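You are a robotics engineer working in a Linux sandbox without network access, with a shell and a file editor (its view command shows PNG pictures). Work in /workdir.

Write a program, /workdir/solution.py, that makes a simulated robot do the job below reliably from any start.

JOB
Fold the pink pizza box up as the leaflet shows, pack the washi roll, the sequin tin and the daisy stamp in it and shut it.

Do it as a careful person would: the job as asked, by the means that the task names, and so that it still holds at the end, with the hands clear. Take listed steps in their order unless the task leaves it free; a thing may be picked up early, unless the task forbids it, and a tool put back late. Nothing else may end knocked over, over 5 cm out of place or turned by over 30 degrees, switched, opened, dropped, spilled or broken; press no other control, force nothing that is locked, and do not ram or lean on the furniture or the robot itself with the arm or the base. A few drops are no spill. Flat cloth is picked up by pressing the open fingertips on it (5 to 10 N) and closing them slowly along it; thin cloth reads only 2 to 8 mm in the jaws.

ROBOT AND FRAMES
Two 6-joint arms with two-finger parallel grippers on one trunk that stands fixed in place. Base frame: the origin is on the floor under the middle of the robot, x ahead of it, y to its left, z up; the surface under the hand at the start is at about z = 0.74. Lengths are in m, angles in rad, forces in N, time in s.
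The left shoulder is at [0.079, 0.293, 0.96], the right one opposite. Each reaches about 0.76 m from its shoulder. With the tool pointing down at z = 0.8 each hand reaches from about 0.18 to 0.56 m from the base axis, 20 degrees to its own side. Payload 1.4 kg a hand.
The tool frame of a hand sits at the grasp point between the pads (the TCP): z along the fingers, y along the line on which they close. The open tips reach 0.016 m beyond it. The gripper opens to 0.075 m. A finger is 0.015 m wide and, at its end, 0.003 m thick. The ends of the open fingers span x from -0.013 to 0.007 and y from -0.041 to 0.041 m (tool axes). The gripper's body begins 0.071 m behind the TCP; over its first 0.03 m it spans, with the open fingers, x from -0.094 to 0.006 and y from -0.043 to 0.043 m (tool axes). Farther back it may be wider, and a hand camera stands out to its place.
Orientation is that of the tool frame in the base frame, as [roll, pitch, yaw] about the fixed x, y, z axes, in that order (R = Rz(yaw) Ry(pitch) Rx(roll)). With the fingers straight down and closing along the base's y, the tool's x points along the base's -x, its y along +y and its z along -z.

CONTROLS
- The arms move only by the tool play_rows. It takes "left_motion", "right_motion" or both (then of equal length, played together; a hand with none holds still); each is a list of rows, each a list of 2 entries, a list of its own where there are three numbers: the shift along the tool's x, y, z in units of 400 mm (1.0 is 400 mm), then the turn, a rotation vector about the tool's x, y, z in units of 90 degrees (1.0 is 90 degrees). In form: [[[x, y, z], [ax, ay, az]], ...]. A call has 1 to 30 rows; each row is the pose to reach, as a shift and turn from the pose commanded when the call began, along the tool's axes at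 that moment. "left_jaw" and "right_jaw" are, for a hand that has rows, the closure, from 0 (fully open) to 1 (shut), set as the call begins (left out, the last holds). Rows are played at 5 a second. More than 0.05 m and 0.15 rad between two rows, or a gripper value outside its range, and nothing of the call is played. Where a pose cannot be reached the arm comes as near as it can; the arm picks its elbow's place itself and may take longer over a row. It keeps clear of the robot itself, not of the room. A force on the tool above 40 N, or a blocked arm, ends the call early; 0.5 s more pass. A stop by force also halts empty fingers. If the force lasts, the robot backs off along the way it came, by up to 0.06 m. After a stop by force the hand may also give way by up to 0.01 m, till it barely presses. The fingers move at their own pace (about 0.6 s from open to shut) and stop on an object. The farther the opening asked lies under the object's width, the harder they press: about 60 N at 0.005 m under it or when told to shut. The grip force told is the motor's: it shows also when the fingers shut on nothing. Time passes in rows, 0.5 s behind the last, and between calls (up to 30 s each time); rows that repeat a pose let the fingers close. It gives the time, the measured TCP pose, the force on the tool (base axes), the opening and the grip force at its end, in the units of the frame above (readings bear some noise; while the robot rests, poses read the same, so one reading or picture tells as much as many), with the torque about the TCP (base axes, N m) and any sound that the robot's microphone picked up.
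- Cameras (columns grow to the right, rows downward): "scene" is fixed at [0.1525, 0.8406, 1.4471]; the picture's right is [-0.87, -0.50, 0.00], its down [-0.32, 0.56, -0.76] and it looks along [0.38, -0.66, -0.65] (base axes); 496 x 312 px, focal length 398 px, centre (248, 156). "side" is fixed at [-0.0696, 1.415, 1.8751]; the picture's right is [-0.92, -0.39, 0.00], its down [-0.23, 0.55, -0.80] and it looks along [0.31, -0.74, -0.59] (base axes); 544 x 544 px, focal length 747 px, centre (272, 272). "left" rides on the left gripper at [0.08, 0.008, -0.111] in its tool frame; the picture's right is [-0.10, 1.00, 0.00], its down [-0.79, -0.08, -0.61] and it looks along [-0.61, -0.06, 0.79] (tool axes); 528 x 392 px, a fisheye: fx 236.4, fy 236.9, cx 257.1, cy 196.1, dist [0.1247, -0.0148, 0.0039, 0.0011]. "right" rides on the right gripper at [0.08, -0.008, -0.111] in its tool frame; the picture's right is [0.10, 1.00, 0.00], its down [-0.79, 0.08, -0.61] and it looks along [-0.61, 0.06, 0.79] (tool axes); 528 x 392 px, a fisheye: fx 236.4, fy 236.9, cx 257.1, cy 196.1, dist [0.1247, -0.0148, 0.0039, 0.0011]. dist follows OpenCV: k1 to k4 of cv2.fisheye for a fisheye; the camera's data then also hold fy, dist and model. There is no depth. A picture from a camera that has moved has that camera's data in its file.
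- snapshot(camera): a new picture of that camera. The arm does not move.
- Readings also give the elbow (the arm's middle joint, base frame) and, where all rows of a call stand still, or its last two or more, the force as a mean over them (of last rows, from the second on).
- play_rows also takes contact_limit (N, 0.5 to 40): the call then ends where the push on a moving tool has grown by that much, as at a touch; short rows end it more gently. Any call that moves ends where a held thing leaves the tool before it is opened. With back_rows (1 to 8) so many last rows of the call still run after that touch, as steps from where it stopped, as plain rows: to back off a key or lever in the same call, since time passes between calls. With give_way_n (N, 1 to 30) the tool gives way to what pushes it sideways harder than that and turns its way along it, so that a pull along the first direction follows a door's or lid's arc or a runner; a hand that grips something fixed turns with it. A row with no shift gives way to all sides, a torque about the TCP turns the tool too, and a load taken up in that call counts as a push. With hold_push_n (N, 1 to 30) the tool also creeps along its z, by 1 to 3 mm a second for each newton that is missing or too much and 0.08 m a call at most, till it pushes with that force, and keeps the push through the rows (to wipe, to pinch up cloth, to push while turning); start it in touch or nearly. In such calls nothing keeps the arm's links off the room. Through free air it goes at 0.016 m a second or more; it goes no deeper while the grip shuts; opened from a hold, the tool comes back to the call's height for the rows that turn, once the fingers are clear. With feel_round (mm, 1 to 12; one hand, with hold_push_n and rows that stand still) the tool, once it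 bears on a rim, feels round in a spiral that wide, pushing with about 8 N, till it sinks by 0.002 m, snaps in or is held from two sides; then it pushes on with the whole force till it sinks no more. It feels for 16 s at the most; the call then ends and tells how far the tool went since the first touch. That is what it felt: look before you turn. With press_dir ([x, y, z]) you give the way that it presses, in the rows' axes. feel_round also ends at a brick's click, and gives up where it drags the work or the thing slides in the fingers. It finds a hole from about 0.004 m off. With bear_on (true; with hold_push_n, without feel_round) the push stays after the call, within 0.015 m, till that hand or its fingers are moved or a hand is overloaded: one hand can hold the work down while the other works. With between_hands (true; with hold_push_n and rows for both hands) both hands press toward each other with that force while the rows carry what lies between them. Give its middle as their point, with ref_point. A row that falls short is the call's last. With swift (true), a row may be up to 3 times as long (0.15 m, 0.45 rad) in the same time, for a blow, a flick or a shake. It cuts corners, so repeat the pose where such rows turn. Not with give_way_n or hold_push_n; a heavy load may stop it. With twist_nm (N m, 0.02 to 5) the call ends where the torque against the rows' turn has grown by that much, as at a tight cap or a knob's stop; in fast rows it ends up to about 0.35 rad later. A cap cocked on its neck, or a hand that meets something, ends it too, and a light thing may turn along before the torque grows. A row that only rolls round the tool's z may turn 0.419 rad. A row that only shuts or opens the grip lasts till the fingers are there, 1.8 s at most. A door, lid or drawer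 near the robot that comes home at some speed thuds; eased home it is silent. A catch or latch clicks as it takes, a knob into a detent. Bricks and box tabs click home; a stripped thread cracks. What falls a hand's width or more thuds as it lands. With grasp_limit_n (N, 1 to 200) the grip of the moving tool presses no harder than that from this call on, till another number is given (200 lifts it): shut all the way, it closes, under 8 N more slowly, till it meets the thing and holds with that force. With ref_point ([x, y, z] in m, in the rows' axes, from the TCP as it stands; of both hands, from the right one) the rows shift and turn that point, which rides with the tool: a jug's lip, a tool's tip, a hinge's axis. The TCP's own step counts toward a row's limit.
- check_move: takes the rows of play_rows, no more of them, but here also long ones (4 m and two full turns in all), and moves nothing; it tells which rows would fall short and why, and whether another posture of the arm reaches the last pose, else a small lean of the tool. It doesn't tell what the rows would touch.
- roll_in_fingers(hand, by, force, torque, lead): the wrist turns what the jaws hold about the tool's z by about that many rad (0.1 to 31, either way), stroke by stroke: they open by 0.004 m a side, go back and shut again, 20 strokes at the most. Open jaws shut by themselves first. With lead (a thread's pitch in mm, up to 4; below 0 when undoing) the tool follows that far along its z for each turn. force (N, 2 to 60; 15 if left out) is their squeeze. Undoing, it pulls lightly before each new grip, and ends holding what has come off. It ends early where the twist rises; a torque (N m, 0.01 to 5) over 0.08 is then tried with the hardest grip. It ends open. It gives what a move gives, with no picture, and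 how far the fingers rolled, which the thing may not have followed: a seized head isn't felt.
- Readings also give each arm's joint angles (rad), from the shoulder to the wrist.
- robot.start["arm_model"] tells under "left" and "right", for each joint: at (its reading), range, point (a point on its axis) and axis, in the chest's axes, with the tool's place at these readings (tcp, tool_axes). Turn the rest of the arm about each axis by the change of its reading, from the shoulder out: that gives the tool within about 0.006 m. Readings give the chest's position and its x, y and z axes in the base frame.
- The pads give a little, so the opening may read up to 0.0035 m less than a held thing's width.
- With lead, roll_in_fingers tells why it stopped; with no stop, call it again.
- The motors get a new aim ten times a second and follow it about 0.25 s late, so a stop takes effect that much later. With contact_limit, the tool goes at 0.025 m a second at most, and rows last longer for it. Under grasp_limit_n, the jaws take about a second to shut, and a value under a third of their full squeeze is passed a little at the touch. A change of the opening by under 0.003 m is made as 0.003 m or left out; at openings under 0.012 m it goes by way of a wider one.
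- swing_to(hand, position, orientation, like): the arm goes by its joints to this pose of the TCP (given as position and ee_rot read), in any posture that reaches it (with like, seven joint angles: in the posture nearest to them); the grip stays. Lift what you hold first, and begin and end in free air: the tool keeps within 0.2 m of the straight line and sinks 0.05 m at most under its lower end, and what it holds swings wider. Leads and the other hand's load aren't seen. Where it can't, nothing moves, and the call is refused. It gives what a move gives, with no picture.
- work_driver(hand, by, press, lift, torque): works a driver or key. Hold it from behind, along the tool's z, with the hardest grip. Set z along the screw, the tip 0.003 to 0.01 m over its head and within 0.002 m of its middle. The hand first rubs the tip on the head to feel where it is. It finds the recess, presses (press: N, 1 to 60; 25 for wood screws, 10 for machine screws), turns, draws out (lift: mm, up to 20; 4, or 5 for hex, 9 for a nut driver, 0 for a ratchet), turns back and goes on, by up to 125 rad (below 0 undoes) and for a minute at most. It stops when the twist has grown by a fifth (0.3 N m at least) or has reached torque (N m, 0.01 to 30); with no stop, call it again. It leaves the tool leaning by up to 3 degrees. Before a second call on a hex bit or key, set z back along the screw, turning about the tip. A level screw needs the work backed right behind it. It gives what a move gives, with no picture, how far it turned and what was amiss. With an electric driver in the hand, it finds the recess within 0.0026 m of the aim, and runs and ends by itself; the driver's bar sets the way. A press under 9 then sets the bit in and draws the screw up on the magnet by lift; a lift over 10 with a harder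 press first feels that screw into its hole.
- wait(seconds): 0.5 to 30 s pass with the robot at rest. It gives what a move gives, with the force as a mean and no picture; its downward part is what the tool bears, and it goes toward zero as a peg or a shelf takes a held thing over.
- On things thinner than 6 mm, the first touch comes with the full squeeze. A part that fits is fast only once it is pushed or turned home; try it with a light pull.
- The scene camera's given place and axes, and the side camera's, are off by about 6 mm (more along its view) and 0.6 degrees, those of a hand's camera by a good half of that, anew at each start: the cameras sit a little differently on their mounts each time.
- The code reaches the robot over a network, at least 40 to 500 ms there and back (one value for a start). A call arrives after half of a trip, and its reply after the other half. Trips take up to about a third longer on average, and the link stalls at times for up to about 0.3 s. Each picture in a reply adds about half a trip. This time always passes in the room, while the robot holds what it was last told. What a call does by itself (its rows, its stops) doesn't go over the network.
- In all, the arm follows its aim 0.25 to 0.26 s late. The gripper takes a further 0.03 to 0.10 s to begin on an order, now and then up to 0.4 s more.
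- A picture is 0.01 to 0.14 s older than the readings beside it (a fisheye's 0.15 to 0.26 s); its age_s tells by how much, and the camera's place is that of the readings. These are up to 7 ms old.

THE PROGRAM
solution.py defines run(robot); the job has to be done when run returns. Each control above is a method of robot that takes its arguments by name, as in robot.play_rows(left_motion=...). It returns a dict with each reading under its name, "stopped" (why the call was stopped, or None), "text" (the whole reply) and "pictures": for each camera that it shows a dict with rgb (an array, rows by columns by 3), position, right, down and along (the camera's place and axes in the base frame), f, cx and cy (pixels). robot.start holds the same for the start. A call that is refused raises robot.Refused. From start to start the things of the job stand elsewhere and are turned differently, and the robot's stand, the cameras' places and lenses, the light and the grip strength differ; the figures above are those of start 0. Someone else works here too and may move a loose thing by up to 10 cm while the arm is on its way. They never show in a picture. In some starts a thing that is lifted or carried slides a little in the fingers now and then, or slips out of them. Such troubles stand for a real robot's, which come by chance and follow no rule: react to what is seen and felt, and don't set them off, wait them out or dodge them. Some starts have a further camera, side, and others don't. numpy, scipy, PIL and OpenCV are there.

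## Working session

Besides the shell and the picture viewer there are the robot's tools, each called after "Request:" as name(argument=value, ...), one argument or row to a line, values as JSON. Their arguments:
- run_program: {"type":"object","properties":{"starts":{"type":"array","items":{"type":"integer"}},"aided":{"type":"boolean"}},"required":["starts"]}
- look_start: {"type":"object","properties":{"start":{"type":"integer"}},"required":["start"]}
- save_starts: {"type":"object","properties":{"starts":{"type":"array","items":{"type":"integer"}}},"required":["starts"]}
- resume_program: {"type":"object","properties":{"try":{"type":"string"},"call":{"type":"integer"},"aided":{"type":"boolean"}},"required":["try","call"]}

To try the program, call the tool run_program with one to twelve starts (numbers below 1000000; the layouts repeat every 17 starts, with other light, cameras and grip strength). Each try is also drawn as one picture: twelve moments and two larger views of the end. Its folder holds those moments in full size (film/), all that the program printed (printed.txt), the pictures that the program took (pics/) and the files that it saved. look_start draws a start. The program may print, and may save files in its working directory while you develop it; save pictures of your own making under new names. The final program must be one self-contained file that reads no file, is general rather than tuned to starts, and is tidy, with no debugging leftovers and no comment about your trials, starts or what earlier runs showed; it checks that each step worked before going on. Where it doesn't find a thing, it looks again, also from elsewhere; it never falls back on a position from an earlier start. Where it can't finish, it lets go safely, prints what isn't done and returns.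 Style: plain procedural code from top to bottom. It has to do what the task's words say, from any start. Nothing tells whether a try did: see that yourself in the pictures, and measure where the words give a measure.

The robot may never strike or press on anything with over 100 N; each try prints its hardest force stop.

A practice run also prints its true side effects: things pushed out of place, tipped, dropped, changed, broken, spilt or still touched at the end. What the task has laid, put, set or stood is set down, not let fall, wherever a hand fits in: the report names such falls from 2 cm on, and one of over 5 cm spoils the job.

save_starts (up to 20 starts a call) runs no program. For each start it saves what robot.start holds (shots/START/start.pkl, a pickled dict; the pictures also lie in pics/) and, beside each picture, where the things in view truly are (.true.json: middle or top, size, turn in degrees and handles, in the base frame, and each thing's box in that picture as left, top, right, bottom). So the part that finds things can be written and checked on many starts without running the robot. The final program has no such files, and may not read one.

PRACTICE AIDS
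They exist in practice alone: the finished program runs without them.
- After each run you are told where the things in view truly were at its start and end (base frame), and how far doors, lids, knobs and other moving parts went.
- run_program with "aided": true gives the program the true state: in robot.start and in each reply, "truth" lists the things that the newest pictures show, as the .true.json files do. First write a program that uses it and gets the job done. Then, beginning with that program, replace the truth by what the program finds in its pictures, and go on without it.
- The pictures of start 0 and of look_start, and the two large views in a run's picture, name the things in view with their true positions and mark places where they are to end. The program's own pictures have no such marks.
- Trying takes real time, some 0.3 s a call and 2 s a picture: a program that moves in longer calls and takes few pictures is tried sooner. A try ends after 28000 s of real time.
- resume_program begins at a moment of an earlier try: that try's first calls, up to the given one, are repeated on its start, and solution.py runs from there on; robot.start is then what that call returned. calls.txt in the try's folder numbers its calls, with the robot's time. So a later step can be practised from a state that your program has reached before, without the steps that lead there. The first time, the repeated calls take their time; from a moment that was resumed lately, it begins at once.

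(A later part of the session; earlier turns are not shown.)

```bash
cd /workdir; ls; wc -l src/*.py dev/*.py; cat solution.py
```

```text
dev
geo0.py
kin.py
pics
runs
shots
solution.py
src
start0
v
  158 src/10_arm.py
  109 src/20_state.py
  110 src/30_move.py
   78 src/40_box.py
  186 src/50_see.py
   51 src/60_hand.py
   66 src/62_look.py
   73 src/65_drag.py
  188 src/70_fold.py
   54 dev/arm.py
   19 dev/cal1.py
    9 dev/cal2.py
   37 dev/cal3.py
   25 dev/cam.py
   50 dev/core.py
   21 dev/fr1.py
   20 dev/fr2.py
   12 dev/grip1.py
   51 dev/harness.py
   11 dev/last.py
    8 dev/lg.py
   18 dev/lib.py
   56 dev/model.py
   16 dev/mont.py
   35 dev/outline.py
   18 dev/t1.py
   15 dev/t2.py
    9 dev/t3.py
   19 dev/tips0.py
   14 dev/top1.py
 1536 total
import sys; sys.path.insert(0,'/workdir/dev')
from harness import *
def run(robot):
    rig=begin(robot,('048_start14','back'))
    try: work(rig);shut(rig)
    finally: finish(rig)
K=['Ls','Rs','bw','lid','Lw','Rw','flap']
FRONT=SimpleNamespace(panel='front wall',pose=pose((0,-.097,.0033),np.array([np.cross(Z,Y),Z,Y]).T@turn(Y,-28*DEG)))
def both(rig,grips,angles,place=None):
    goal=bent(rig,angles,None if place is None else (place[0],place[1],place[2]*DEG));xs=states(rig.x,goal,4*DEG)
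    follow(rig,{h:[gripping(x,g) for x in xs] for h,g in grips.items()},rest=2);rig.x=goal
def wg(sx,t,s,r=102,y=212): return grip_on(('left' if sx<0 else 'right')+' wing',(sx*r,y),(-sx*np.sin(t*DEG),-np.cos(t*DEG)),s)
def work(rig):
    T=lambda t,h=():tell(rig,t,h,K);robot=rig.robot
    jobs=[(wg(-1,33,1),(.479,.19,32),35,(.459,.19,32),12,38,115),
          (wg(1,35,-1),(.402,.178,61),0,(.402,.178,61),0,52,130),
          (grip_on('flap',(0,270),(np.sin(37*DEG),-np.cos(37*DEG)),-1),(.45,.21,10),10,(.45,.21,10),15,12,125)]
    for g,a,pa,b,pb,bw,end in jobs:
        G={'left':g,'right':FRONT}
        travel(rig,.25,jaws={'left':0},left=easy_pose('left',(.36,.38,1.0)))
        both(rig,{'right':FRONT},{'floor':pa},a)
        loosen(rig,'box',[.003,.003,.02]);loosen(rig,'back wall',.06);loosen(rig,'floor',.01);look(rig,'left','right')
        pinch(rig,'left',g,.04,.2)
        both(rig,G,{'floor':pb,'back wall':bw,g.panel:end},b)
        robot.wait(seconds=7);T('waited')
        if g.panel=='flap': both(rig,G,{'back wall':42,'floor':0,g.panel:end*.6},(.43,.18,8))
        else: both(rig,G,{'back wall':42,g.panel:end*.6})
        let_go(rig,'left');T('free')
    travel(rig,.25,jaws={'left':0},left=easy_pose('left',(.36,.38,1.0)))
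    both(rig,{'right':FRONT},{},(.42,.17,8));let_go(rig,'right')
    travel(rig,.14,jaws={'right':0},right=easy_pose('right',(.36,.0,.90)))
    loosen(rig,'box',[.003,.003,.02]);loosen(rig,'back wall',.08);print(look(rig,'left','right'),crease(rig,'back wall'));T('looked')
    mark(rig,'flap')
def shut(rig):
    T=lambda t,h=():tell(rig,t,h,K);robot=rig.robot
    B=box_pose(rig.x);inward=-B[:3,1]
    S=lambda y,z,lean=50:shovel('right',apply(B,(-.02,y*MM,z*MM)),-inward,lean,0)
    travel(rig,.09,jaws={'right':1},right=S(-62,62))
    go(rig,'right',S(-62,51),step=.003);bear(rig,right=-6*Z);bear(rig,right=-12*Z-3*inward)
    rig.x=bent(rig,{'back wall':crease(rig,'back wall')-10})
    t=shovel('left',apply(placed_panels(rig.x)['lid'],(.02,.226,-.0014)),inward,53,0)
    travel(rig,.2,jaws={'left':1},left=shifted(t,-inward*.05));go(rig,'left',t,step=.008)
    sweep(rig,'left','lid',(20,226),{'back wall':90},inward,(53,50),.5,0);T('90')
    y=226
    for lid,lean in ((19,(50,48)),(35,(48,42)),(52,(42,35))):
        y-=6
        sweep(rig,'left','lid',(20,y),{'lid':lid},inward,lean,1.5,0);T('lid%d'%lid)
    bear(rig,right=-5*Z);bear(rig,right=NO_PUSH);go(rig,'right',S(-70,60),S(-100,74),step=.008)
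    sweep(rig,'left','lid',(20,208),{'lid':63},inward,(35,32),1.8,0);T('up',['left'])
    mark(rig,'lid63')
    go(rig,'right',S(-80,75),step=.008);go(rig,'right',S(-53,74),step=.004,push=-2.5*inward);T('tucked',['left','right'])
    xs=states(rig.x,bent(rig,{'lid':74}),2*DEG)
    follow(rig,{'left':[shovel('left',apply(placed_panels(x)['lid'],(.02,.208,-.0014)),inward,32,0) for x in xs],'right':[S(*p) for p in np.linspace((-53,74),(-55,56),len(xs)+1)[1:]]},{'left':-3.5*Z});rig.x=xs[-1];T('lowered',['left','right'])
    go(rig,'right',S(-70,60),S(-110,75),step=.008,push=NO_PUSH);T('away')
    sweep(rig,'left','lid',(20,215),{'lid':90},inward,(32,25),4,0);T('shut')
    bear(rig,left=-8*Z);robot.wait(seconds=8);T('waited')
    lift_off(rig,'left',.13);T('off');robot.wait(seconds=30);T('later')
    robot.snapshot(camera='right');robot.snapshot(camera='scene')
```

```bash
cd /workdir; cat src/10_arm.py src/20_state.py src/30_move.py
```

```text
from types import SimpleNamespace

import cv2
import numpy as np
from scipy.ndimage import gaussian_filter, map_coordinates
from scipy.spatial.transform import Rotation

MM = 0.001
DEG = np.pi / 180
TABLE = 0.74
HANDS = {"left": 1, "right": -1}
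X, Y, Z = np.eye(3)


class Trouble(Exception):
    """A step could not be done."""


class Slip(Trouble):
    """The robot felt what it held leave the fingers."""


# ---------------------------------------------------------------- poses

def turn(axis, angle):
    """Rotation by an angle about a unit axis."""
    x, y, z = axis
    k = np.array([[0, -z, y], [z, 0, -x], [-y, x, 0]])
    return np.eye(3) + np.sin(angle) * k + (1 - np.cos(angle)) * k @ k


def spin(vector):
    """Rotation by a rotation vector."""
    angle = np.linalg.norm(vector)
    return turn(np.asarray(vector) / angle, angle) if angle > 1e-12 else np.eye(3)


def unspin(rot):
    return Rotation.from_matrix(rot).as_rotvec()


def unit(v):
    return np.asarray(v, float) / np.linalg.norm(v)


def pose(at=(0, 0, 0), rot=np.eye(3)):
    m = np.eye(4)
    m[:3, :3], m[:3, 3] = rot, at
    return m


def inverse(m):
    return pose(-m[:3, :3].T @ m[:3, 3], m[:3, :3].T)


def apply(m, points):
    return np.asarray(points) @ m[:3, :3].T + m[:3, 3]


def nudge(six):
    return pose(six[:3], spin(six[3:]))


def shifted(m, by):
    return pose(m[:3, 3] + by, m[:3, :3])


def between(a, b, step=0.02, swing=0.1):
    """Poses on the straight way from a (left out) to b."""
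    shift, twist = b[:3, 3] - a[:3, 3], unspin(a[:3, :3].T @ b[:3, :3])
    n = int(max(np.linalg.norm(shift) / step, np.linalg.norm(twist) / swing)) + 1
    return [pose(a[:3, 3] + shift * k / n, a[:3, :3] @ spin(twist * k / n)) for k in range(1, n + 1)]


def through(poses, step=0.02, swing=0.1):
    return [m for a, b in zip(poses, poses[1:]) for m in between(a, b, step, swing)]


# ---------------------------------------------------------------- the arms
# A hand's pose is that of the middle between its fingertips, with the tool's axes.

DOWN = np.diag([-1.0, 1, -1])
UPPER_ARM, FOREARM, WRIST_LINK = 0.264, np.array([0.245, 0, 0.06]), 0.074
WRIST_TO_TIP = np.array([0.044, 0, 0.1823])
TIP_TO_TCP = pose((0, 0, -0.016))
JOINT_RANGE = np.array([[-2.58, 3.01], [-1.53, 2.05], [0.25, 3.05], [-1.53, 1.53], [0.04, 3.1], [-2.05, 2.05]])
LINK_MASSES = [(1, 1.47, (0, 0, 0.13)), (2, 0.98, (0.12, 0, 0.055)), (3, 0.47, (0.03, 0, -0.06)),
               (4, 0.4, (0, 0, -0.01)), (5, 0.55, (0.005, 0, 0.07))]
STIFFNESS = np.array([80.0, 80, 80, 10, 10, 10])
BACKLASH = np.array([0.003, 0.0012, 0.0004, 0.0008, 0.001, 0.002])


def arm_base(hand):
    return np.array([0.06, 0.3 * HANDS[hand], 0.96])


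def links(hand, q):
    """Place and rotation of each joint's link, and the joints' axes."""
    side = HANDS[hand]
    r0 = turn(Z, -side * q[0])
    r1 = r0 @ turn(Y, q[1])
    r2 = r1 @ turn(Y, q[2] - np.pi / 2)
    r3 = r2 @ turn(Y, q[3] - np.pi / 2)
    r4 = r3 @ turn(X, side * (q[4] - np.pi / 2))
    r5 = r4 @ turn(Z, side * q[5]) @ DOWN
    p0 = arm_base(hand)
    p1 = p0 + r0[:, 0] * 0.02
    p2 = p1 + r1[:, 2] * UPPER_ARM
    p3 = p2 + r2 @ FOREARM
    p4 = p3 - r3[:, 2] * WRIST_LINK
    axes = np.array([-side * Z, r0[:, 1], r0[:, 1], r0[:, 1], side * r3[:, 0], side * r4[:, 2]])
    return np.array([p0, p1, p2, p3, p4, p4]), (r0, r1, r2, r3, r4, r5), axes


def forward(hand, q):
    places, rots, _ = links(hand, q)
    return pose(places[5] + rots[5] @ WRIST_TO_TIP, rots[5])


def jacobian(hand, q):
    """Speed of the fingertips for each joint."""
    places, rots, axes = links(hand, q)
    return np.cross(axes, places[5] + rots[5] @ WRIST_TO_TIP - places).T


def weight_torques(hand, q):
    places, rots, axes = links(hand, q)
    torques = np.zeros(6)
    for link, mass, middle in LINK_MASSES:
        arm = places[link] + rots[link] @ middle - places[:link + 1]
        torques[:link + 1] += 9.81 * mass * (arm[:, 0] * axes[:link + 1, 1] - arm[:, 1] * axes[:link + 1, 0])
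    return torques


def joints_for(hand, tip):
    """Joint angles for a pose; beyond reach, the elbow comes out under its range."""
    side = HANDS[hand]
    wrist = tip[:3, 3] - tip[:3, :3] @ WRIST_TO_TIP - arm_base(hand)
    heading = np.arctan2(wrist[1], wrist[0])
    m = turn(Z, -heading) @ tip[:3, :3] @ DOWN
    pitch, lean, roll = np.arctan2(m[0, 2], m[2, 2]), np.arcsin(np.clip(-m[1, 2], -1, 1)), np.arctan2(m[1, 0], m[1, 1])
    out = np.hypot(wrist[0], wrist[1]) - 0.02 + WRIST_LINK * np.sin(pitch)
    up = wrist[2] + WRIST_LINK * np.cos(pitch)
    fore = np.linalg.norm(FOREARM)
    cosine = (out ** 2 + up ** 2 - UPPER_ARM ** 2 - fore ** 2) / (2 * UPPER_ARM * fore)
    bend = np.arccos(np.clip(cosine, -1, 1)) - max(cosine - 1, 0)
    shoulder = np.arctan2(out, up) - np.arctan2(fore * np.sin(bend), UPPER_ARM + fore * np.cos(bend))
    elbow = bend + np.arctan2(FOREARM[2], FOREARM[0])
    return np.array([-side * heading, shoulder, elbow, pitch - shoulder - elbow + np.pi,
                     np.pi / 2 + side * lean, side * roll])


def joint_room(hand, tip):
    """How far (rad) the tightest joint is from its end; a nearly straight elbow counts as tight."""
    q = joints_for(hand, tip)
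    room = np.minimum(q - JOINT_RANGE[:, 0], JOINT_RANGE[:, 1] - q)
    room[2] = min(room[2], 0.5 * (q[2] - JOINT_RANGE[2, 0]))
    return room.min()
# ---------------------------------------------------------------- what is known
# One Kalman filter holds each arm's errors, the fixed cameras' errors, the box's place and its creases.

HINGES = ["left side", "right side", "left front ear", "right front ear", "left back ear", "right back ear",
          "front wall", "wall top", "inner wall", "back wall", "lid", "left wing", "right wing", "flap", "floor"]
ARM_ERRORS = {
    "zero": ([0, 0, 0, 0, 0, 0], [0.015, 0.015, 0.015, 0.025, 0.025, 0.025]),
    "sag": ([0.001, 0.0007, 0.0013, 0.006, 0.018, 0.005], [1e-5, 0.0006, 0.001, 0.005, 0.012, 0.005]),
    "base": ([0] * 6, [0.004] * 3 + [0.008] * 3),
    "mount": ([0] * 6, [0.003] * 3 + [0.006] * 3),
    "drift": ([0] * 6, [0.0012] * 3 + [0.003] * 3)}
UNKNOWNS = {(hand, name): prior for hand in HANDS for name, prior in ARM_ERRORS.items()}
UNKNOWNS.update({camera: ([0] * 6, [0.007] * 3 + [0.011] * 3) for camera in ("scene", "side")})
UNKNOWNS["box"] = ([0] * 3, [0.02, 0.02, 0.1])
UNKNOWNS.update({hinge: ([0], [0.1 * DEG]) for hinge in HINGES})
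ENDS = np.cumsum([len(mean) for mean, _ in UNKNOWNS.values()])
SLOT = {key: np.arange(end - len(mean), end) for (key, (mean, _)), end in zip(UNKNOWNS.items(), ENDS)}
HINGE_SLOTS = np.concatenate([SLOT[hinge] for hinge in HINGES])


def read_tcp(reply, hand):
    return pose(reply[hand + "_position"], Rotation.from_euler("xyz", reply[hand + "_ee_rot"]).as_matrix())


def given_camera(picture):
    return pose(picture["position"], np.array([picture["right"], picture["down"], picture["along"]]).T)


def new_rig(robot):
    start = robot.start
    rig = SimpleNamespace(robot=robot, reply=start, ordered={}, heading={}, mount={}, aim={}, jaw={}, push={})
    rig.x = np.concatenate([mean for mean, _ in UNKNOWNS.values()]).astype(float)
    rig.cov = np.diag(np.concatenate([spread for _, spread in UNKNOWNS.values()]) ** 2)
    rig.fixed_cameras = [name for name in ("scene", "side") if name in start["pictures"]]
    for hand in HANDS:
        rig.ordered[hand] = read_tcp(start, hand)
        rig.heading[hand] = np.zeros(6)
        rig.jaw[hand] = 0.0
        rig.push[hand] = np.zeros(3)
        rig.mount[hand] = TIP_TO_TCP @ inverse(rig.ordered[hand]) @ given_camera(start["pictures"][hand])
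        rig.aim[hand] = tip_pose(rig, hand)
    return rig


def read_joints(rig, hand):
    return joints_for(hand, read_tcp(rig.reply, hand) @ inverse(TIP_TO_TCP))


def base_error(x, hand):
    about = pose(arm_base(hand))
    return about @ nudge(x[SLOT[hand, "base"]]) @ inverse(about)


def joint_error(x, hand, q, heading, push):
    load = weight_torques(hand, q) - jacobian(hand, q).T @ push
    return x[SLOT[hand, "zero"]] + x[SLOT[hand, "sag"]] * load - BACKLASH * heading


def true_tip(x, hand, q, heading, push):
    tip = base_error(x, hand) @ forward(hand, q + joint_error(x, hand, q, heading, push))
    drift = x[SLOT[hand, "drift"]]
    return pose(tip[:3, 3] + drift[:3], spin(drift[3:]) @ tip[:3, :3])


def tip_pose(rig, hand):
    """Where the fingertips truly are."""
    return true_tip(rig.x, hand, read_joints(rig, hand), rig.heading[hand], rig.push[hand])


def motor_angles(rig, hand, tip, push):
    """What the joints read when the fingertips truly have this pose."""
    drift = rig.x[SLOT[hand, "drift"]]
    tip = pose(tip[:3, 3] - drift[:3], spin(-drift[3:]) @ tip[:3, :3])
    q = joints_for(hand, inverse(base_error(rig.x, hand)) @ tip)
    return q - joint_error(rig.x, hand, q, 0, push)


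def box_pose(x):
    """The box's frame: on the table under the middle of its floor, y toward the lid."""
    px, py, yaw = x[SLOT["box"]]
    return pose((px, py, TABLE), turn(Z, yaw))


def crease(rig, hinge):
    """A crease's angle in degrees."""
    return float(rig.x[SLOT[hinge][0]]) / DEG


def forget(rig, key, spread, value=None):
    """Make something uncertain again, around a new value if one is given."""
    slot = SLOT[key]
    rig.cov[slot, :] = 0
    rig.cov[:, slot] = 0
    rig.cov[slot, slot] = np.square(spread)
    if value is not None:
        rig.x[slot] = value


def loosen(rig, key, spread):
    rig.cov[SLOT[key], SLOT[key]] += np.square(spread)


def fade_drift(rig, hand, keep):
    """What a picture showed of an arm's leftover error holds less the farther the arm moves."""
    slot = SLOT[hand, "drift"]
    rig.x[slot] *= keep
    rig.cov[slot, :] *= keep
    rig.cov[:, slot] *= keep
    loosen(rig, (hand, "drift"), np.array(ARM_ERRORS["drift"][1]) * np.sqrt(1 - keep ** 2))
# ---------------------------------------------------------------- moving

NO_PUSH = np.zeros(3)


def dead_band(hand, q):
    """How far each joint trails its order through friction."""
    return np.array([0.007, 0.014, 0.014, 0.014, 0.013, 0.013]) + [0, 0.001, 0, 0, 0, 0] * np.abs(weight_torques(hand, q))


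def blend(a, b, share):
    twist = unspin(a[:3, :3].T @ b[:3, :3])
    return pose(a[:3, 3] + share * (b[:3, 3] - a[:3, 3]), a[:3, :3] @ spin(share * twist))


def play(rig, orders, jaws=None, **options):
    """Send TCP poses to the robot as rows, both hands in step."""
    count = max(len(path) for path in orders.values())
    paths = {hand: [rig.ordered[hand]] + path + path[-1:] * (count - len(path)) for hand, path in orders.items()}
    steps = []
    for i in range(count):
        parts = max(len(between(path[i], path[i + 1], 0.048, 0.145)) for path in paths.values())
        for k in range(1, parts + 1):
            steps.append({hand: blend(path[i], path[i + 1], k / parts) for hand, path in paths.items()})
    for first in range(0, len(steps), 30):
        batch = steps[first:first + 30]
        call = dict(options)
        for hand in paths:
            back = inverse(rig.ordered[hand])
            rows = [back @ step[hand] for step in batch]
            call[hand + "_motion"] = [[(m[:3, 3] / 0.4).tolist(), (unspin(m[:3, :3]) / (np.pi / 2)).tolist()] for m in rows]
            if jaws and hand in jaws:
                call[hand + "_jaw"] = rig.jaw[hand] = float(jaws[hand])
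        rig.reply = rig.robot.play_rows(**call)
        cause = rig.reply["stopped"] or next((key for key in rig.reply if "out of reach" in key), None)
        for hand in paths:
            rig.ordered[hand] = read_tcp(rig.reply, hand) if cause else batch[-1][hand]
            if cause:
                rig.push[hand] = NO_PUSH
                rig.aim[hand] = tip_pose(rig, hand)
        if cause:
            raise (Slip if "left the tool" in cause else Trouble)(f"a move ended early: {cause}")


def follow(rig, paths, pushes=None, jaws=None, rest=1, **options):
    """Move the fingertips through poses, one a row, leading each joint by its friction.

    pushes gives a hand a force (base axes) to bear on what it touches: one to build up to, or one a row."""
    orders = {}
    for hand, path in paths.items():
        before = start = motor_angles(rig, hand, rig.aim[hand], rig.push[hand])
        forces = np.asarray((pushes or {}).get(hand, rig.push[hand]), float)
        if forces.ndim == 1:
            path = path + path[-1:] * (int(np.linalg.norm(forces - rig.push[hand]) / 2.5) - len(path))
            forces = np.linspace(rig.push[hand], forces, len(path) + 1)[1:]
        orders[hand] = []
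        last = joints_for(hand, rig.aim[hand])
        for tip, force in zip(path, forces):
            if joint_room(hand, tip) < -0.02:
                raise Trouble(f"the {hand} arm can't reach {np.round(tip[:3, 3], 3)}")
            q, plain = motor_angles(rig, hand, tip, force), joints_for(hand, tip)
            heading = rig.heading[hand] = np.clip(rig.heading[hand] + (plain - last) / 0.002, -1, 1)
            lead = heading * (dead_band(hand, q) + BACKLASH) + jacobian(hand, q).T @ force / STIFFNESS
            ordered = np.clip(q + lead, JOINT_RANGE[:, 0] + 0.01, JOINT_RANGE[:, 1] - 0.01)
            orders[hand].append(forward(hand, ordered) @ TIP_TO_TCP)
            before, last = q, plain
        orders[hand] += orders[hand][-1:] * rest
        rig.aim[hand], rig.push[hand] = path[-1], forces[-1]
        fade_drift(rig, hand, np.exp(-np.linalg.norm(before - start)))
    play(rig, orders, jaws, **options)


def go(rig, hand, *poses, jaw=None, push=None, step=0.02, swing=0.1, **options):
    """Move one hand along straight lines through the poses."""
    follow(rig, {hand: through([rig.aim[hand], *poses], step, swing)},
           None if push is None else {hand: push}, None if jaw is None else {hand: jaw}, **options)


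def bear(rig, **pushes):
    """Change what the hands push with, where they are."""
    follow(rig, {hand: [rig.aim[hand]] for hand in pushes}, pushes)


def arc_by_joints(hand, a, b):
    """Poses from a (left out) to b with all joints turning evenly."""
    qa, qb = joints_for(hand, a), joints_for(hand, b)
    count = int(max(np.abs(qb - qa).max() / 0.11, np.linalg.norm(b[:3, 3] - a[:3, 3]) / 0.03)) + 1
    return [forward(hand, qa + (qb - qa) * k / count) for k in range(1, count + 1)]


def reachable(hand, tip):
    """The pose itself, or one near it where a joint would run out."""
    margin = np.array([0.02, 0.02, 0.04, 0.02, 0.02, 0.02])
    return forward(hand, np.clip(joints_for(hand, tip), JOINT_RANGE[:, 0] + margin, JOINT_RANGE[:, 1] - margin))


def raised(hand, tip, height):
    """The same pose, no lower than a height over the table."""
    return reachable(hand, shifted(tip, Z * max(TABLE + height - tip[2, 3], 0)))


def travel_path(rig, hand, tip, height):
    """Up to a height over the table, across and down to a pose."""
    a, b = raised(hand, rig.aim[hand], height), raised(hand, tip, height)
    across = [raised(hand, m, height) for m in arc_by_joints(hand, a, b)]
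    return [reachable(hand, m) for m in between(rig.aim[hand], a, 0.02) + across + between(b, tip, 0.02)]


def travel(rig, height=0.09, jaws=None, **tips):
    follow(rig, {hand: travel_path(rig, hand, tip, height) for hand, tip in tips.items()}, jaws=jaws, rest=2)
```

```bash
cd /workdir; cat src/40_box.py src/50_see.py src/60_hand.py
```

```text
# ---------------------------------------------------------------- the box
# Panels of the flat blank in mm: parent, a point of the crease, the crease's axis, the outline.

BOARD = 0.0028


def both_sides(name, parent, pivot, axis, outline):
    mirrored = [(-x, y) for x, y in outline[::-1]]
    parents = [side + " " + parent if parent == "side" else parent for side in ("right", "left")]
    return {"right " + name: (parents[0], pivot, axis, outline),
            "left " + name: (parents[1], (-pivot[0], pivot[1]), (axis[0], -axis[1]), mirrored)}


def symmetric(half):
    return half + [(-x, y) for x, y in half[::-1]]


PANELS = {
    "floor": ("table", (0, -70.6), (1, 0), symmetric([(76.5, -69.2), (76.5, 69.2)])),
    **both_sides("side", "floor", (76.5, 0), (0, -1), [(76.5, -65.8), (124.8, -65.8), (124.8, 65.8), (76.5, 65.8)]),
    **both_sides("front ear", "side", (0, -65.8), (-1, 0),
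                 [(79.5, -65.8), (79.5, -124.5), (113, -124.5), (123, -105.5), (123, -65.8)]),
    **both_sides("back ear", "side", (0, 65.8), (1, 0),
                 [(79.5, 65.8), (123, 65.8), (123, 101), (113, 120.5), (79.5, 120.5)]),
    "front wall": ("floor", (0, -69.2), (-1, 0), symmetric([(77.7, -117.1), (77.7, -69.2)])),
    "wall top": ("front wall", (0, -117.1), (-1, 0), symmetric([(74.4, -123.8), (74.4, -117.1)])),
    "inner wall": ("wall top", (0, -123.8), (-1, 0), symmetric([(72, -169.3), (74.4, -123.8)])),
    "back wall": ("floor", (0, 69.2), (1, 0), symmetric([(76.5, 69.2), (76.5, 117)])),
    "lid": ("back wall", (0, 117), (1, 0), symmetric([(72.3, 117), (72.3, 245.8)])),
    **both_sides("wing", "lid", (71.7, 0), (0, -1),
                 [(72.3, 123), (84, 129.5), (94, 139.5), (104, 152.5), (112.5, 168), (112.5, 222.5), (72.3, 238)]),
    "flap": ("lid", (0, 245.8), (1, 0), symmetric([(68.5, 245.8), (56.5, 284.5)]))}
OUTLINES = {name: np.array([(x, y, 0) for x, y in panel[3]]) * MM for name, panel in PANELS.items()}


def panel_poses(angles):
    """For crease angles (rad, by name): where each panel's flat outline stands in the box's frame."""
    poses = {}
    for name, (parent, pivot, axis, _) in PANELS.items():
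        at, rot = np.array([*pivot, 0]) * MM, turn((*axis, 0), angles[name])
        poses[name] = poses.get(parent, pose((0, 0, BOARD / 2))) @ pose(at - rot @ at, rot)
    return poses


def placed_panels(x):
    frame = box_pose(x)
    return {name: frame @ m for name, m in panel_poses(dict(zip(HINGES, x[HINGE_SLOTS]))).items()}


def edge_samples():
    """Points along the panels' outlines: panel, place, direction along the edge."""
    samples = []
    for number, outline in enumerate(OUTLINES.values()):
        for a, b in zip(outline, np.roll(outline, -1, 0)):
            length = np.linalg.norm(b - a)
            count = int((length - 0.004) / 0.004)
            for s in np.linspace(0.002, length - 0.002, count + 2)[1:-1] if length > 0.009 else ():
                samples.append((number, a + (b - a) * s / length, (b - a) / length))
    return [np.array(column) for column in zip(*samples)]


EDGE_PANEL, EDGE_POINT, EDGE_ALONG = edge_samples()


def first_hit(panels, origin, directions):
    """For rays from one point: distance to the nearest panel (inf for none) and that panel's number."""
    nearest, which = np.full(len(directions), np.inf), np.full(len(directions), -1)
    for number, (name, outline) in enumerate(OUTLINES.items()):
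        back = inverse(panels[name])
        start, ways = apply(back, origin), directions @ back[:3, :3].T
        sides = np.roll(outline, -1, 0) - outline
        outward = np.c_[sides[:, 1], -sides[:, 0]] / np.linalg.norm(sides, axis=1)[:, None]
        for face in (-BOARD / 2, 0, BOARD / 2):
            far = (face - start[2]) / (ways[:, 2] + 1e-12)
            spots = start[:2] + far[:, None] * ways[:, :2]
            inside = (spots @ outward.T - (outline[:, :2] * outward).sum(1) < 0).all(1) & (far > 0) & (far < nearest)
            nearest[inside], which[inside] = far[inside], number
    return nearest, which
# ---------------------------------------------------------------- seeing

OPEN_TIPS = np.array([[0.006, -0.0386, 0], [0.006, 0.0386, 0]])


def project(picture, points):
    """Pixels of points given in the camera's frame."""
    x, y, z = np.moveaxis(points, -1, 0)
    if picture.get("model") == "fisheye":
        off = np.hypot(x, y) + 1e-12
        scale = fisheye_radius(picture, np.arctan2(off, z)) / off
    else:
        scale = 1 / np.maximum(z, 1e-6)
    return np.stack([picture["cx"] + picture["f"] * x * scale,
                     picture["cy"] + picture.get("fy", picture["f"]) * y * scale], -1)


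def fisheye_radius(picture, angle):
    return angle * np.polyval([*picture["dist"][::-1], 1], angle ** 2)


def rays(picture, pixels):
    """Directions, in the camera's frame, through pixels."""
    x = (pixels[..., 0] - picture["cx"]) / picture["f"]
    y = (pixels[..., 1] - picture["cy"]) / picture.get("fy", picture["f"])
    off = np.hypot(x, y) + 1e-12
    if picture.get("model") == "fisheye":
        angles = np.linspace(0, 1.6, 800)
        angle = np.interp(off, fisheye_radius(picture, angles), angles)
    else:
        angle = np.arctan(off)
    return np.stack([x / off * np.sin(angle), y / off * np.sin(angle), np.cos(angle)], -1)


def take(rig, camera):
    """A picture, with what is needed to tell where it was taken from."""
    shot = SimpleNamespace(camera=camera, picture=rig.robot.snapshot(camera=camera)["pictures"][camera])
    if camera in HANDS:
        shot.arm = read_joints(rig, camera), rig.heading[camera], rig.push[camera]
        shot.mount = rig.mount[camera]
    shot.rgb = shot.picture["rgb"].astype(np.float32) + 2
    shot.pink = np.log(shot.rgb[..., 2] / shot.rgb[..., 1])
    shot.red = np.log(shot.rgb[..., 0] / shot.rgb[..., 1])
    shot.bright = np.log(shot.rgb.mean(-1))
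    return shot


def camera_pose(x, shot):
    if shot.camera in HANDS:
        return true_tip(x, shot.camera, *shot.arm) @ shot.mount @ nudge(x[SLOT[shot.camera, "mount"]])
    return given_camera(shot.picture) @ nudge(x[SLOT[shot.camera]])


def camera_slots(shot):
    if shot.camera in HANDS:
        return np.concatenate([SLOT[shot.camera, name] for name in ARM_ERRORS])
    return SLOT[shot.camera]


def sample(image, pixels):
    return map_coordinates(image, [pixels[..., 1], pixels[..., 0]], order=1, cval=np.nan)


def slopes(function, x, slots):
    """A function's value and its derivatives by some of the unknowns."""
    value = function(x)
    matrix = np.zeros((len(value), len(x)))
    for slot in slots:
        moved = x.copy()
        moved[slot] += 1e-6
        matrix[:, slot] = (function(moved) - value) / 1e-6
    return value, matrix


def kalman(x, cov, matrix, misses, weights):
    """Update with misses = measured - predicted, each weighed by one over its variance."""
    information = (matrix * weights[:, None]).T @ matrix
    cov = np.linalg.solve(np.eye(len(x)) + cov @ information, cov)
    cov = (cov + cov.T) / 2
    return x + cov @ matrix.T @ (weights * misses), cov


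def find_fingertip(shot, near):
    """The pixel of the dark point of a finger, or None."""
    u, v = np.round(near).astype(int) - (18, 16)
    window = cv2.resize(np.exp(shot.bright[v:v + 40, u:u + 36]), None, fx=4, fy=4, interpolation=cv2.INTER_CUBIC)
    dark, light = np.percentile(window[-40:], 10), np.median(window[:60])
    if light < 1.8 * dark:
        return None
    _, labels, stats, _ = cv2.connectedComponentsWithStats((window < (dark + light) / 2).astype(np.uint8))
    rows, columns = np.nonzero(labels == 1 + stats[1:, cv2.CC_STAT_AREA].argmax())
    top = rows < rows.min() + 8
    if rows.min() == 0 or np.ptp(columns[top]) > 32:
        return None
    return np.array([u + (columns[top].mean() + 0.5) / 4 - 0.5, v + rows.min() / 4 - 0.5])


def fit_fingertips(rig, shot):
    """Learn from the open fingers how the hand's camera sits. True if both tips were seen."""
    slot = SLOT[shot.camera, "mount"]

    def pixels(x):
        return project(shot.picture, apply(inverse(shot.mount @ nudge(x[slot])), OPEN_TIPS)).ravel()

    expected, matrix = slopes(pixels, rig.x, slot)
    found = [find_fingertip(shot, near) for near in expected.reshape(2, 2)]
    if any(tip is None for tip in found):
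        return False
    rig.x, rig.cov = kalman(rig.x, rig.cov, matrix, np.ravel(found) - expected, np.full(4, 0.5 ** -2))
    return True


def edge_places(x, points, which):
    stack = np.array(list(placed_panels(x).values()))[which]
    return np.einsum("nij,nj->ni", stack[:, :3, :3], points) + stack[:, :3, 3]


def silhouette(x, shot):
    """The edge samples on the box's outline in a picture: panel, point, pixel, outward normal, free width."""
    camera, panels = camera_pose(x, shot), placed_panels(x)
    back = inverse(camera)
    rots = np.array(list(panels.values()))[EDGE_PANEL, :3, :3]
    places = edge_places(x, EDGE_POINT, EDGE_PANEL)
    along = np.einsum("nij,nj->ni", rots, EDGE_ALONG)
    across = np.cross(along, places - camera[:3, 3])
    across /= np.linalg.norm(across, axis=1)[:, None]
    across *= np.sign((across * np.cross(along, rots[:, :, 2])).sum(1))[:, None]
    points = EDGE_POINT + np.outer(np.sign((across * rots[:, :, 2]).sum(1)), Z) * BOARD / 2
    places = edge_places(x, points, EDGE_PANEL)
    pixels = project(shot.picture, apply(back, places))
    ahead = project(shot.picture, apply(back, places + along * 1e-4)) - pixels
    normals = np.c_[ahead[:, 1], -ahead[:, 0]] / (np.linalg.norm(ahead, axis=1)[:, None] + 1e-12)
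    normals *= np.sign((normals * (project(shot.picture, apply(back, places + across * 1e-4)) - pixels)).sum(1))[:, None]
    height, width = shot.pink.shape
    keep = (pixels > 3).all(1) & (pixels < (width - 4, height - 4)).all(1) & (apply(back, places)[:, 2] > 0.02)
    for offset in (0.7, 2.5, 5):
        ways = rays(shot.picture, pixels + offset * normals) @ camera[:3, :3].T
        keep &= first_hit(panels, camera[:3, 3], ways)[1] < 0
    return EDGE_PANEL[keep], points[keep], pixels[keep], normals[keep]


def find_edges(shot, pixels, normals, reach):
    """How far along each normal the pink ends (nan where it doesn't)."""
    steps = np.arange(-reach.max() - 3, reach.max() + 3.1, 0.5)
    line = pixels[:, None] + steps[:, None] * normals[:, None]
    sideways = np.c_[normals[:, 1], -normals[:, 0]][:, None]
    pink, red, bright = (sum(sample(image, line + k * sideways) for k in (-1.5, 0, 1.5)) / 3
                         for image in (shot.pink, shot.red, shot.bright))
    fall = (pink[:, :-4] - pink[:, 4:])[:, 4:-4]
    steps = steps[6:-6]
    plausible = ((bright[:, 12:] > bright[:, :-12] - 0.7) & (bright[:, :-12] > bright[:, 12:] - 1.3)
                 & (red[:, :-12] > red[:, 12:] - 0.03) & (np.abs(steps) <= reach[:, None]))
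    score = np.nan_to_num(np.where(plausible, fall, 0)) * (1 - 0.3 * (steps / reach[:, None]) ** 2)
    rows, best = np.arange(len(pixels)), np.clip(score.argmax(1), 1, len(steps) - 2)
    a, b, c = fall[rows, best - 1], fall[rows, best], fall[rows, best + 1]
    peak = (score[rows, best] > 0.08) & (b >= a) & (b >= c)
    return np.where(peak, steps[best] + 0.25 * (a - c) / (a - 2 * b + c - 1e-9), np.nan)


def fit_box(rig, shot):
    """Update the filter from the box's outline in a picture. Gives the share of the outline that fitted."""
    slots = np.concatenate([camera_slots(shot), SLOT["box"], HINGE_SLOTS])
    x, cov = rig.x, rig.cov
    for widest in (36, 24, 14, 8, 5, 3, 3):
        which, points, pixels, normals = silhouette(x, shot)
        if len(pixels) < 10:
            return 0.0

        def outward(state):
            seen = apply(inverse(camera_pose(state, shot)), edge_places(state, points, which))
            return (project(shot.picture, seen) * normals).sum(1)

        _, matrix = slopes(outward, x, slots)
        reach = np.clip(3 * np.sqrt(np.einsum("ni,ij,nj->n", matrix, rig.cov, matrix)), 3, widest)
        offsets = find_edges(shot, pixels, normals, reach)
        found = np.isfinite(offsets)
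        misses = np.nan_to_num(offsets) + matrix @ (x - rig.x)
        left = np.nan_to_num(offsets)
        for scale in (0.5, 0.3, 0.2):
            weights = found / (1 + (left / np.maximum(scale * reach, 0.7)) ** 2) ** 2 / (0.6 + reach / 8) ** 2
            x, cov = kalman(rig.x, rig.cov, matrix, misses, weights)
            left = misses - matrix @ (x - rig.x)
    share = np.mean(found & (np.abs(left) < 1.2))
    if share > 0.3:
        rig.x, rig.cov = x, cov
    return share
# ---------------------------------------------------------------- placing a hand

def hand_pose(hand, at, pointing, closing):
    """Fingertips at a place, pointing one way and closing along another; the wrist the easier way round."""
    z = unit(pointing)
    y = unit(closing - (closing @ z) * z)
    choices = [pose(at, np.array([np.cross(s * y, z), s * y, z]).T) for s in (1, -1)]
    return max(choices, key=lambda tip: joint_room(hand, tip))


def easy_pose(hand, at, tilt=None, roll=0.0):
    """Fingertips at a place, tilted away from the shoulder (by default as reach asks) and rolled about the fingers."""
    out = np.asarray(at) - arm_base(hand)
    if tilt is None:
        tilt = np.interp(np.hypot(out[0], out[1]), [0.25, 0.42, 0.55, 0.64], [0, 12, 27, 42])
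    return pose(at, turn(Z, np.arctan2(out[1], out[0])) @ turn(Y, -tilt * DEG) @ turn(Z, roll * DEG) @ DOWN)


def pressing_pose(hand, spot):
    """Shut fingers standing on a spot with their lower corner."""
    return easy_pose(hand, spot) @ pose((-0.006, 0, 0))


def parked(hand):
    return easy_pose(hand, (0.3, 0.45 if hand == "left" else -0.2, 0.93), 0)


HAND_BALLS = np.array([[-8, 0, -15, 18], [-25, 0, -45, 32], [-25, 20, -85, 40], [-25, -20, -85, 40], [-70, 20, -85, 38],
                       [-70, -20, -85, 38], [-44, 0, -135, 32], [-44, 0, -185, 36], [25, 0, -142, 20],
                       [55, 0, -142, 20], [86, 0, -138, 22]]) * MM


def arm_balls(hand, tip):
    """Middles and radii of balls that cover a hand and its forearm."""
    places, rots, _ = links(hand, joints_for(hand, tip))
    arm = [places[4] + rots[3][:, 0] * 0.06] + list(np.linspace(places[2], places[3], 6))
    return np.vstack([apply(tip, HAND_BALLS[:, :3]), arm]), np.r_[HAND_BALLS[:, 3], np.full(len(arm), 0.045)]


def arm_gap(left, right):
    """The free distance between the two arms, given as balls."""
    return (np.linalg.norm(left[0][:, None] - right[0], axis=2) - left[1][:, None] - right[1]).min()


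def hand_gap(tip, points, gap=0.0):
    """The least free distance between the fingers, with the body behind them, and some points."""
    x, y, z = apply(inverse(tip), points).T
    wedge = np.max([z, x - 0.006, (z - x - 0.006) * 0.7, np.abs(y) - np.minimum(gap / 2 + 0.002 - 0.42 * z, 0.048 + gap / 4),
                    -0.1 - x, -0.11 - z], axis=0)
    balls = HAND_BALLS[6:]
    return min(wedge.min(), (np.linalg.norm(np.c_[x, y, z][:, None] - balls[:, :3], axis=2) - balls[:, 3]).min())
```

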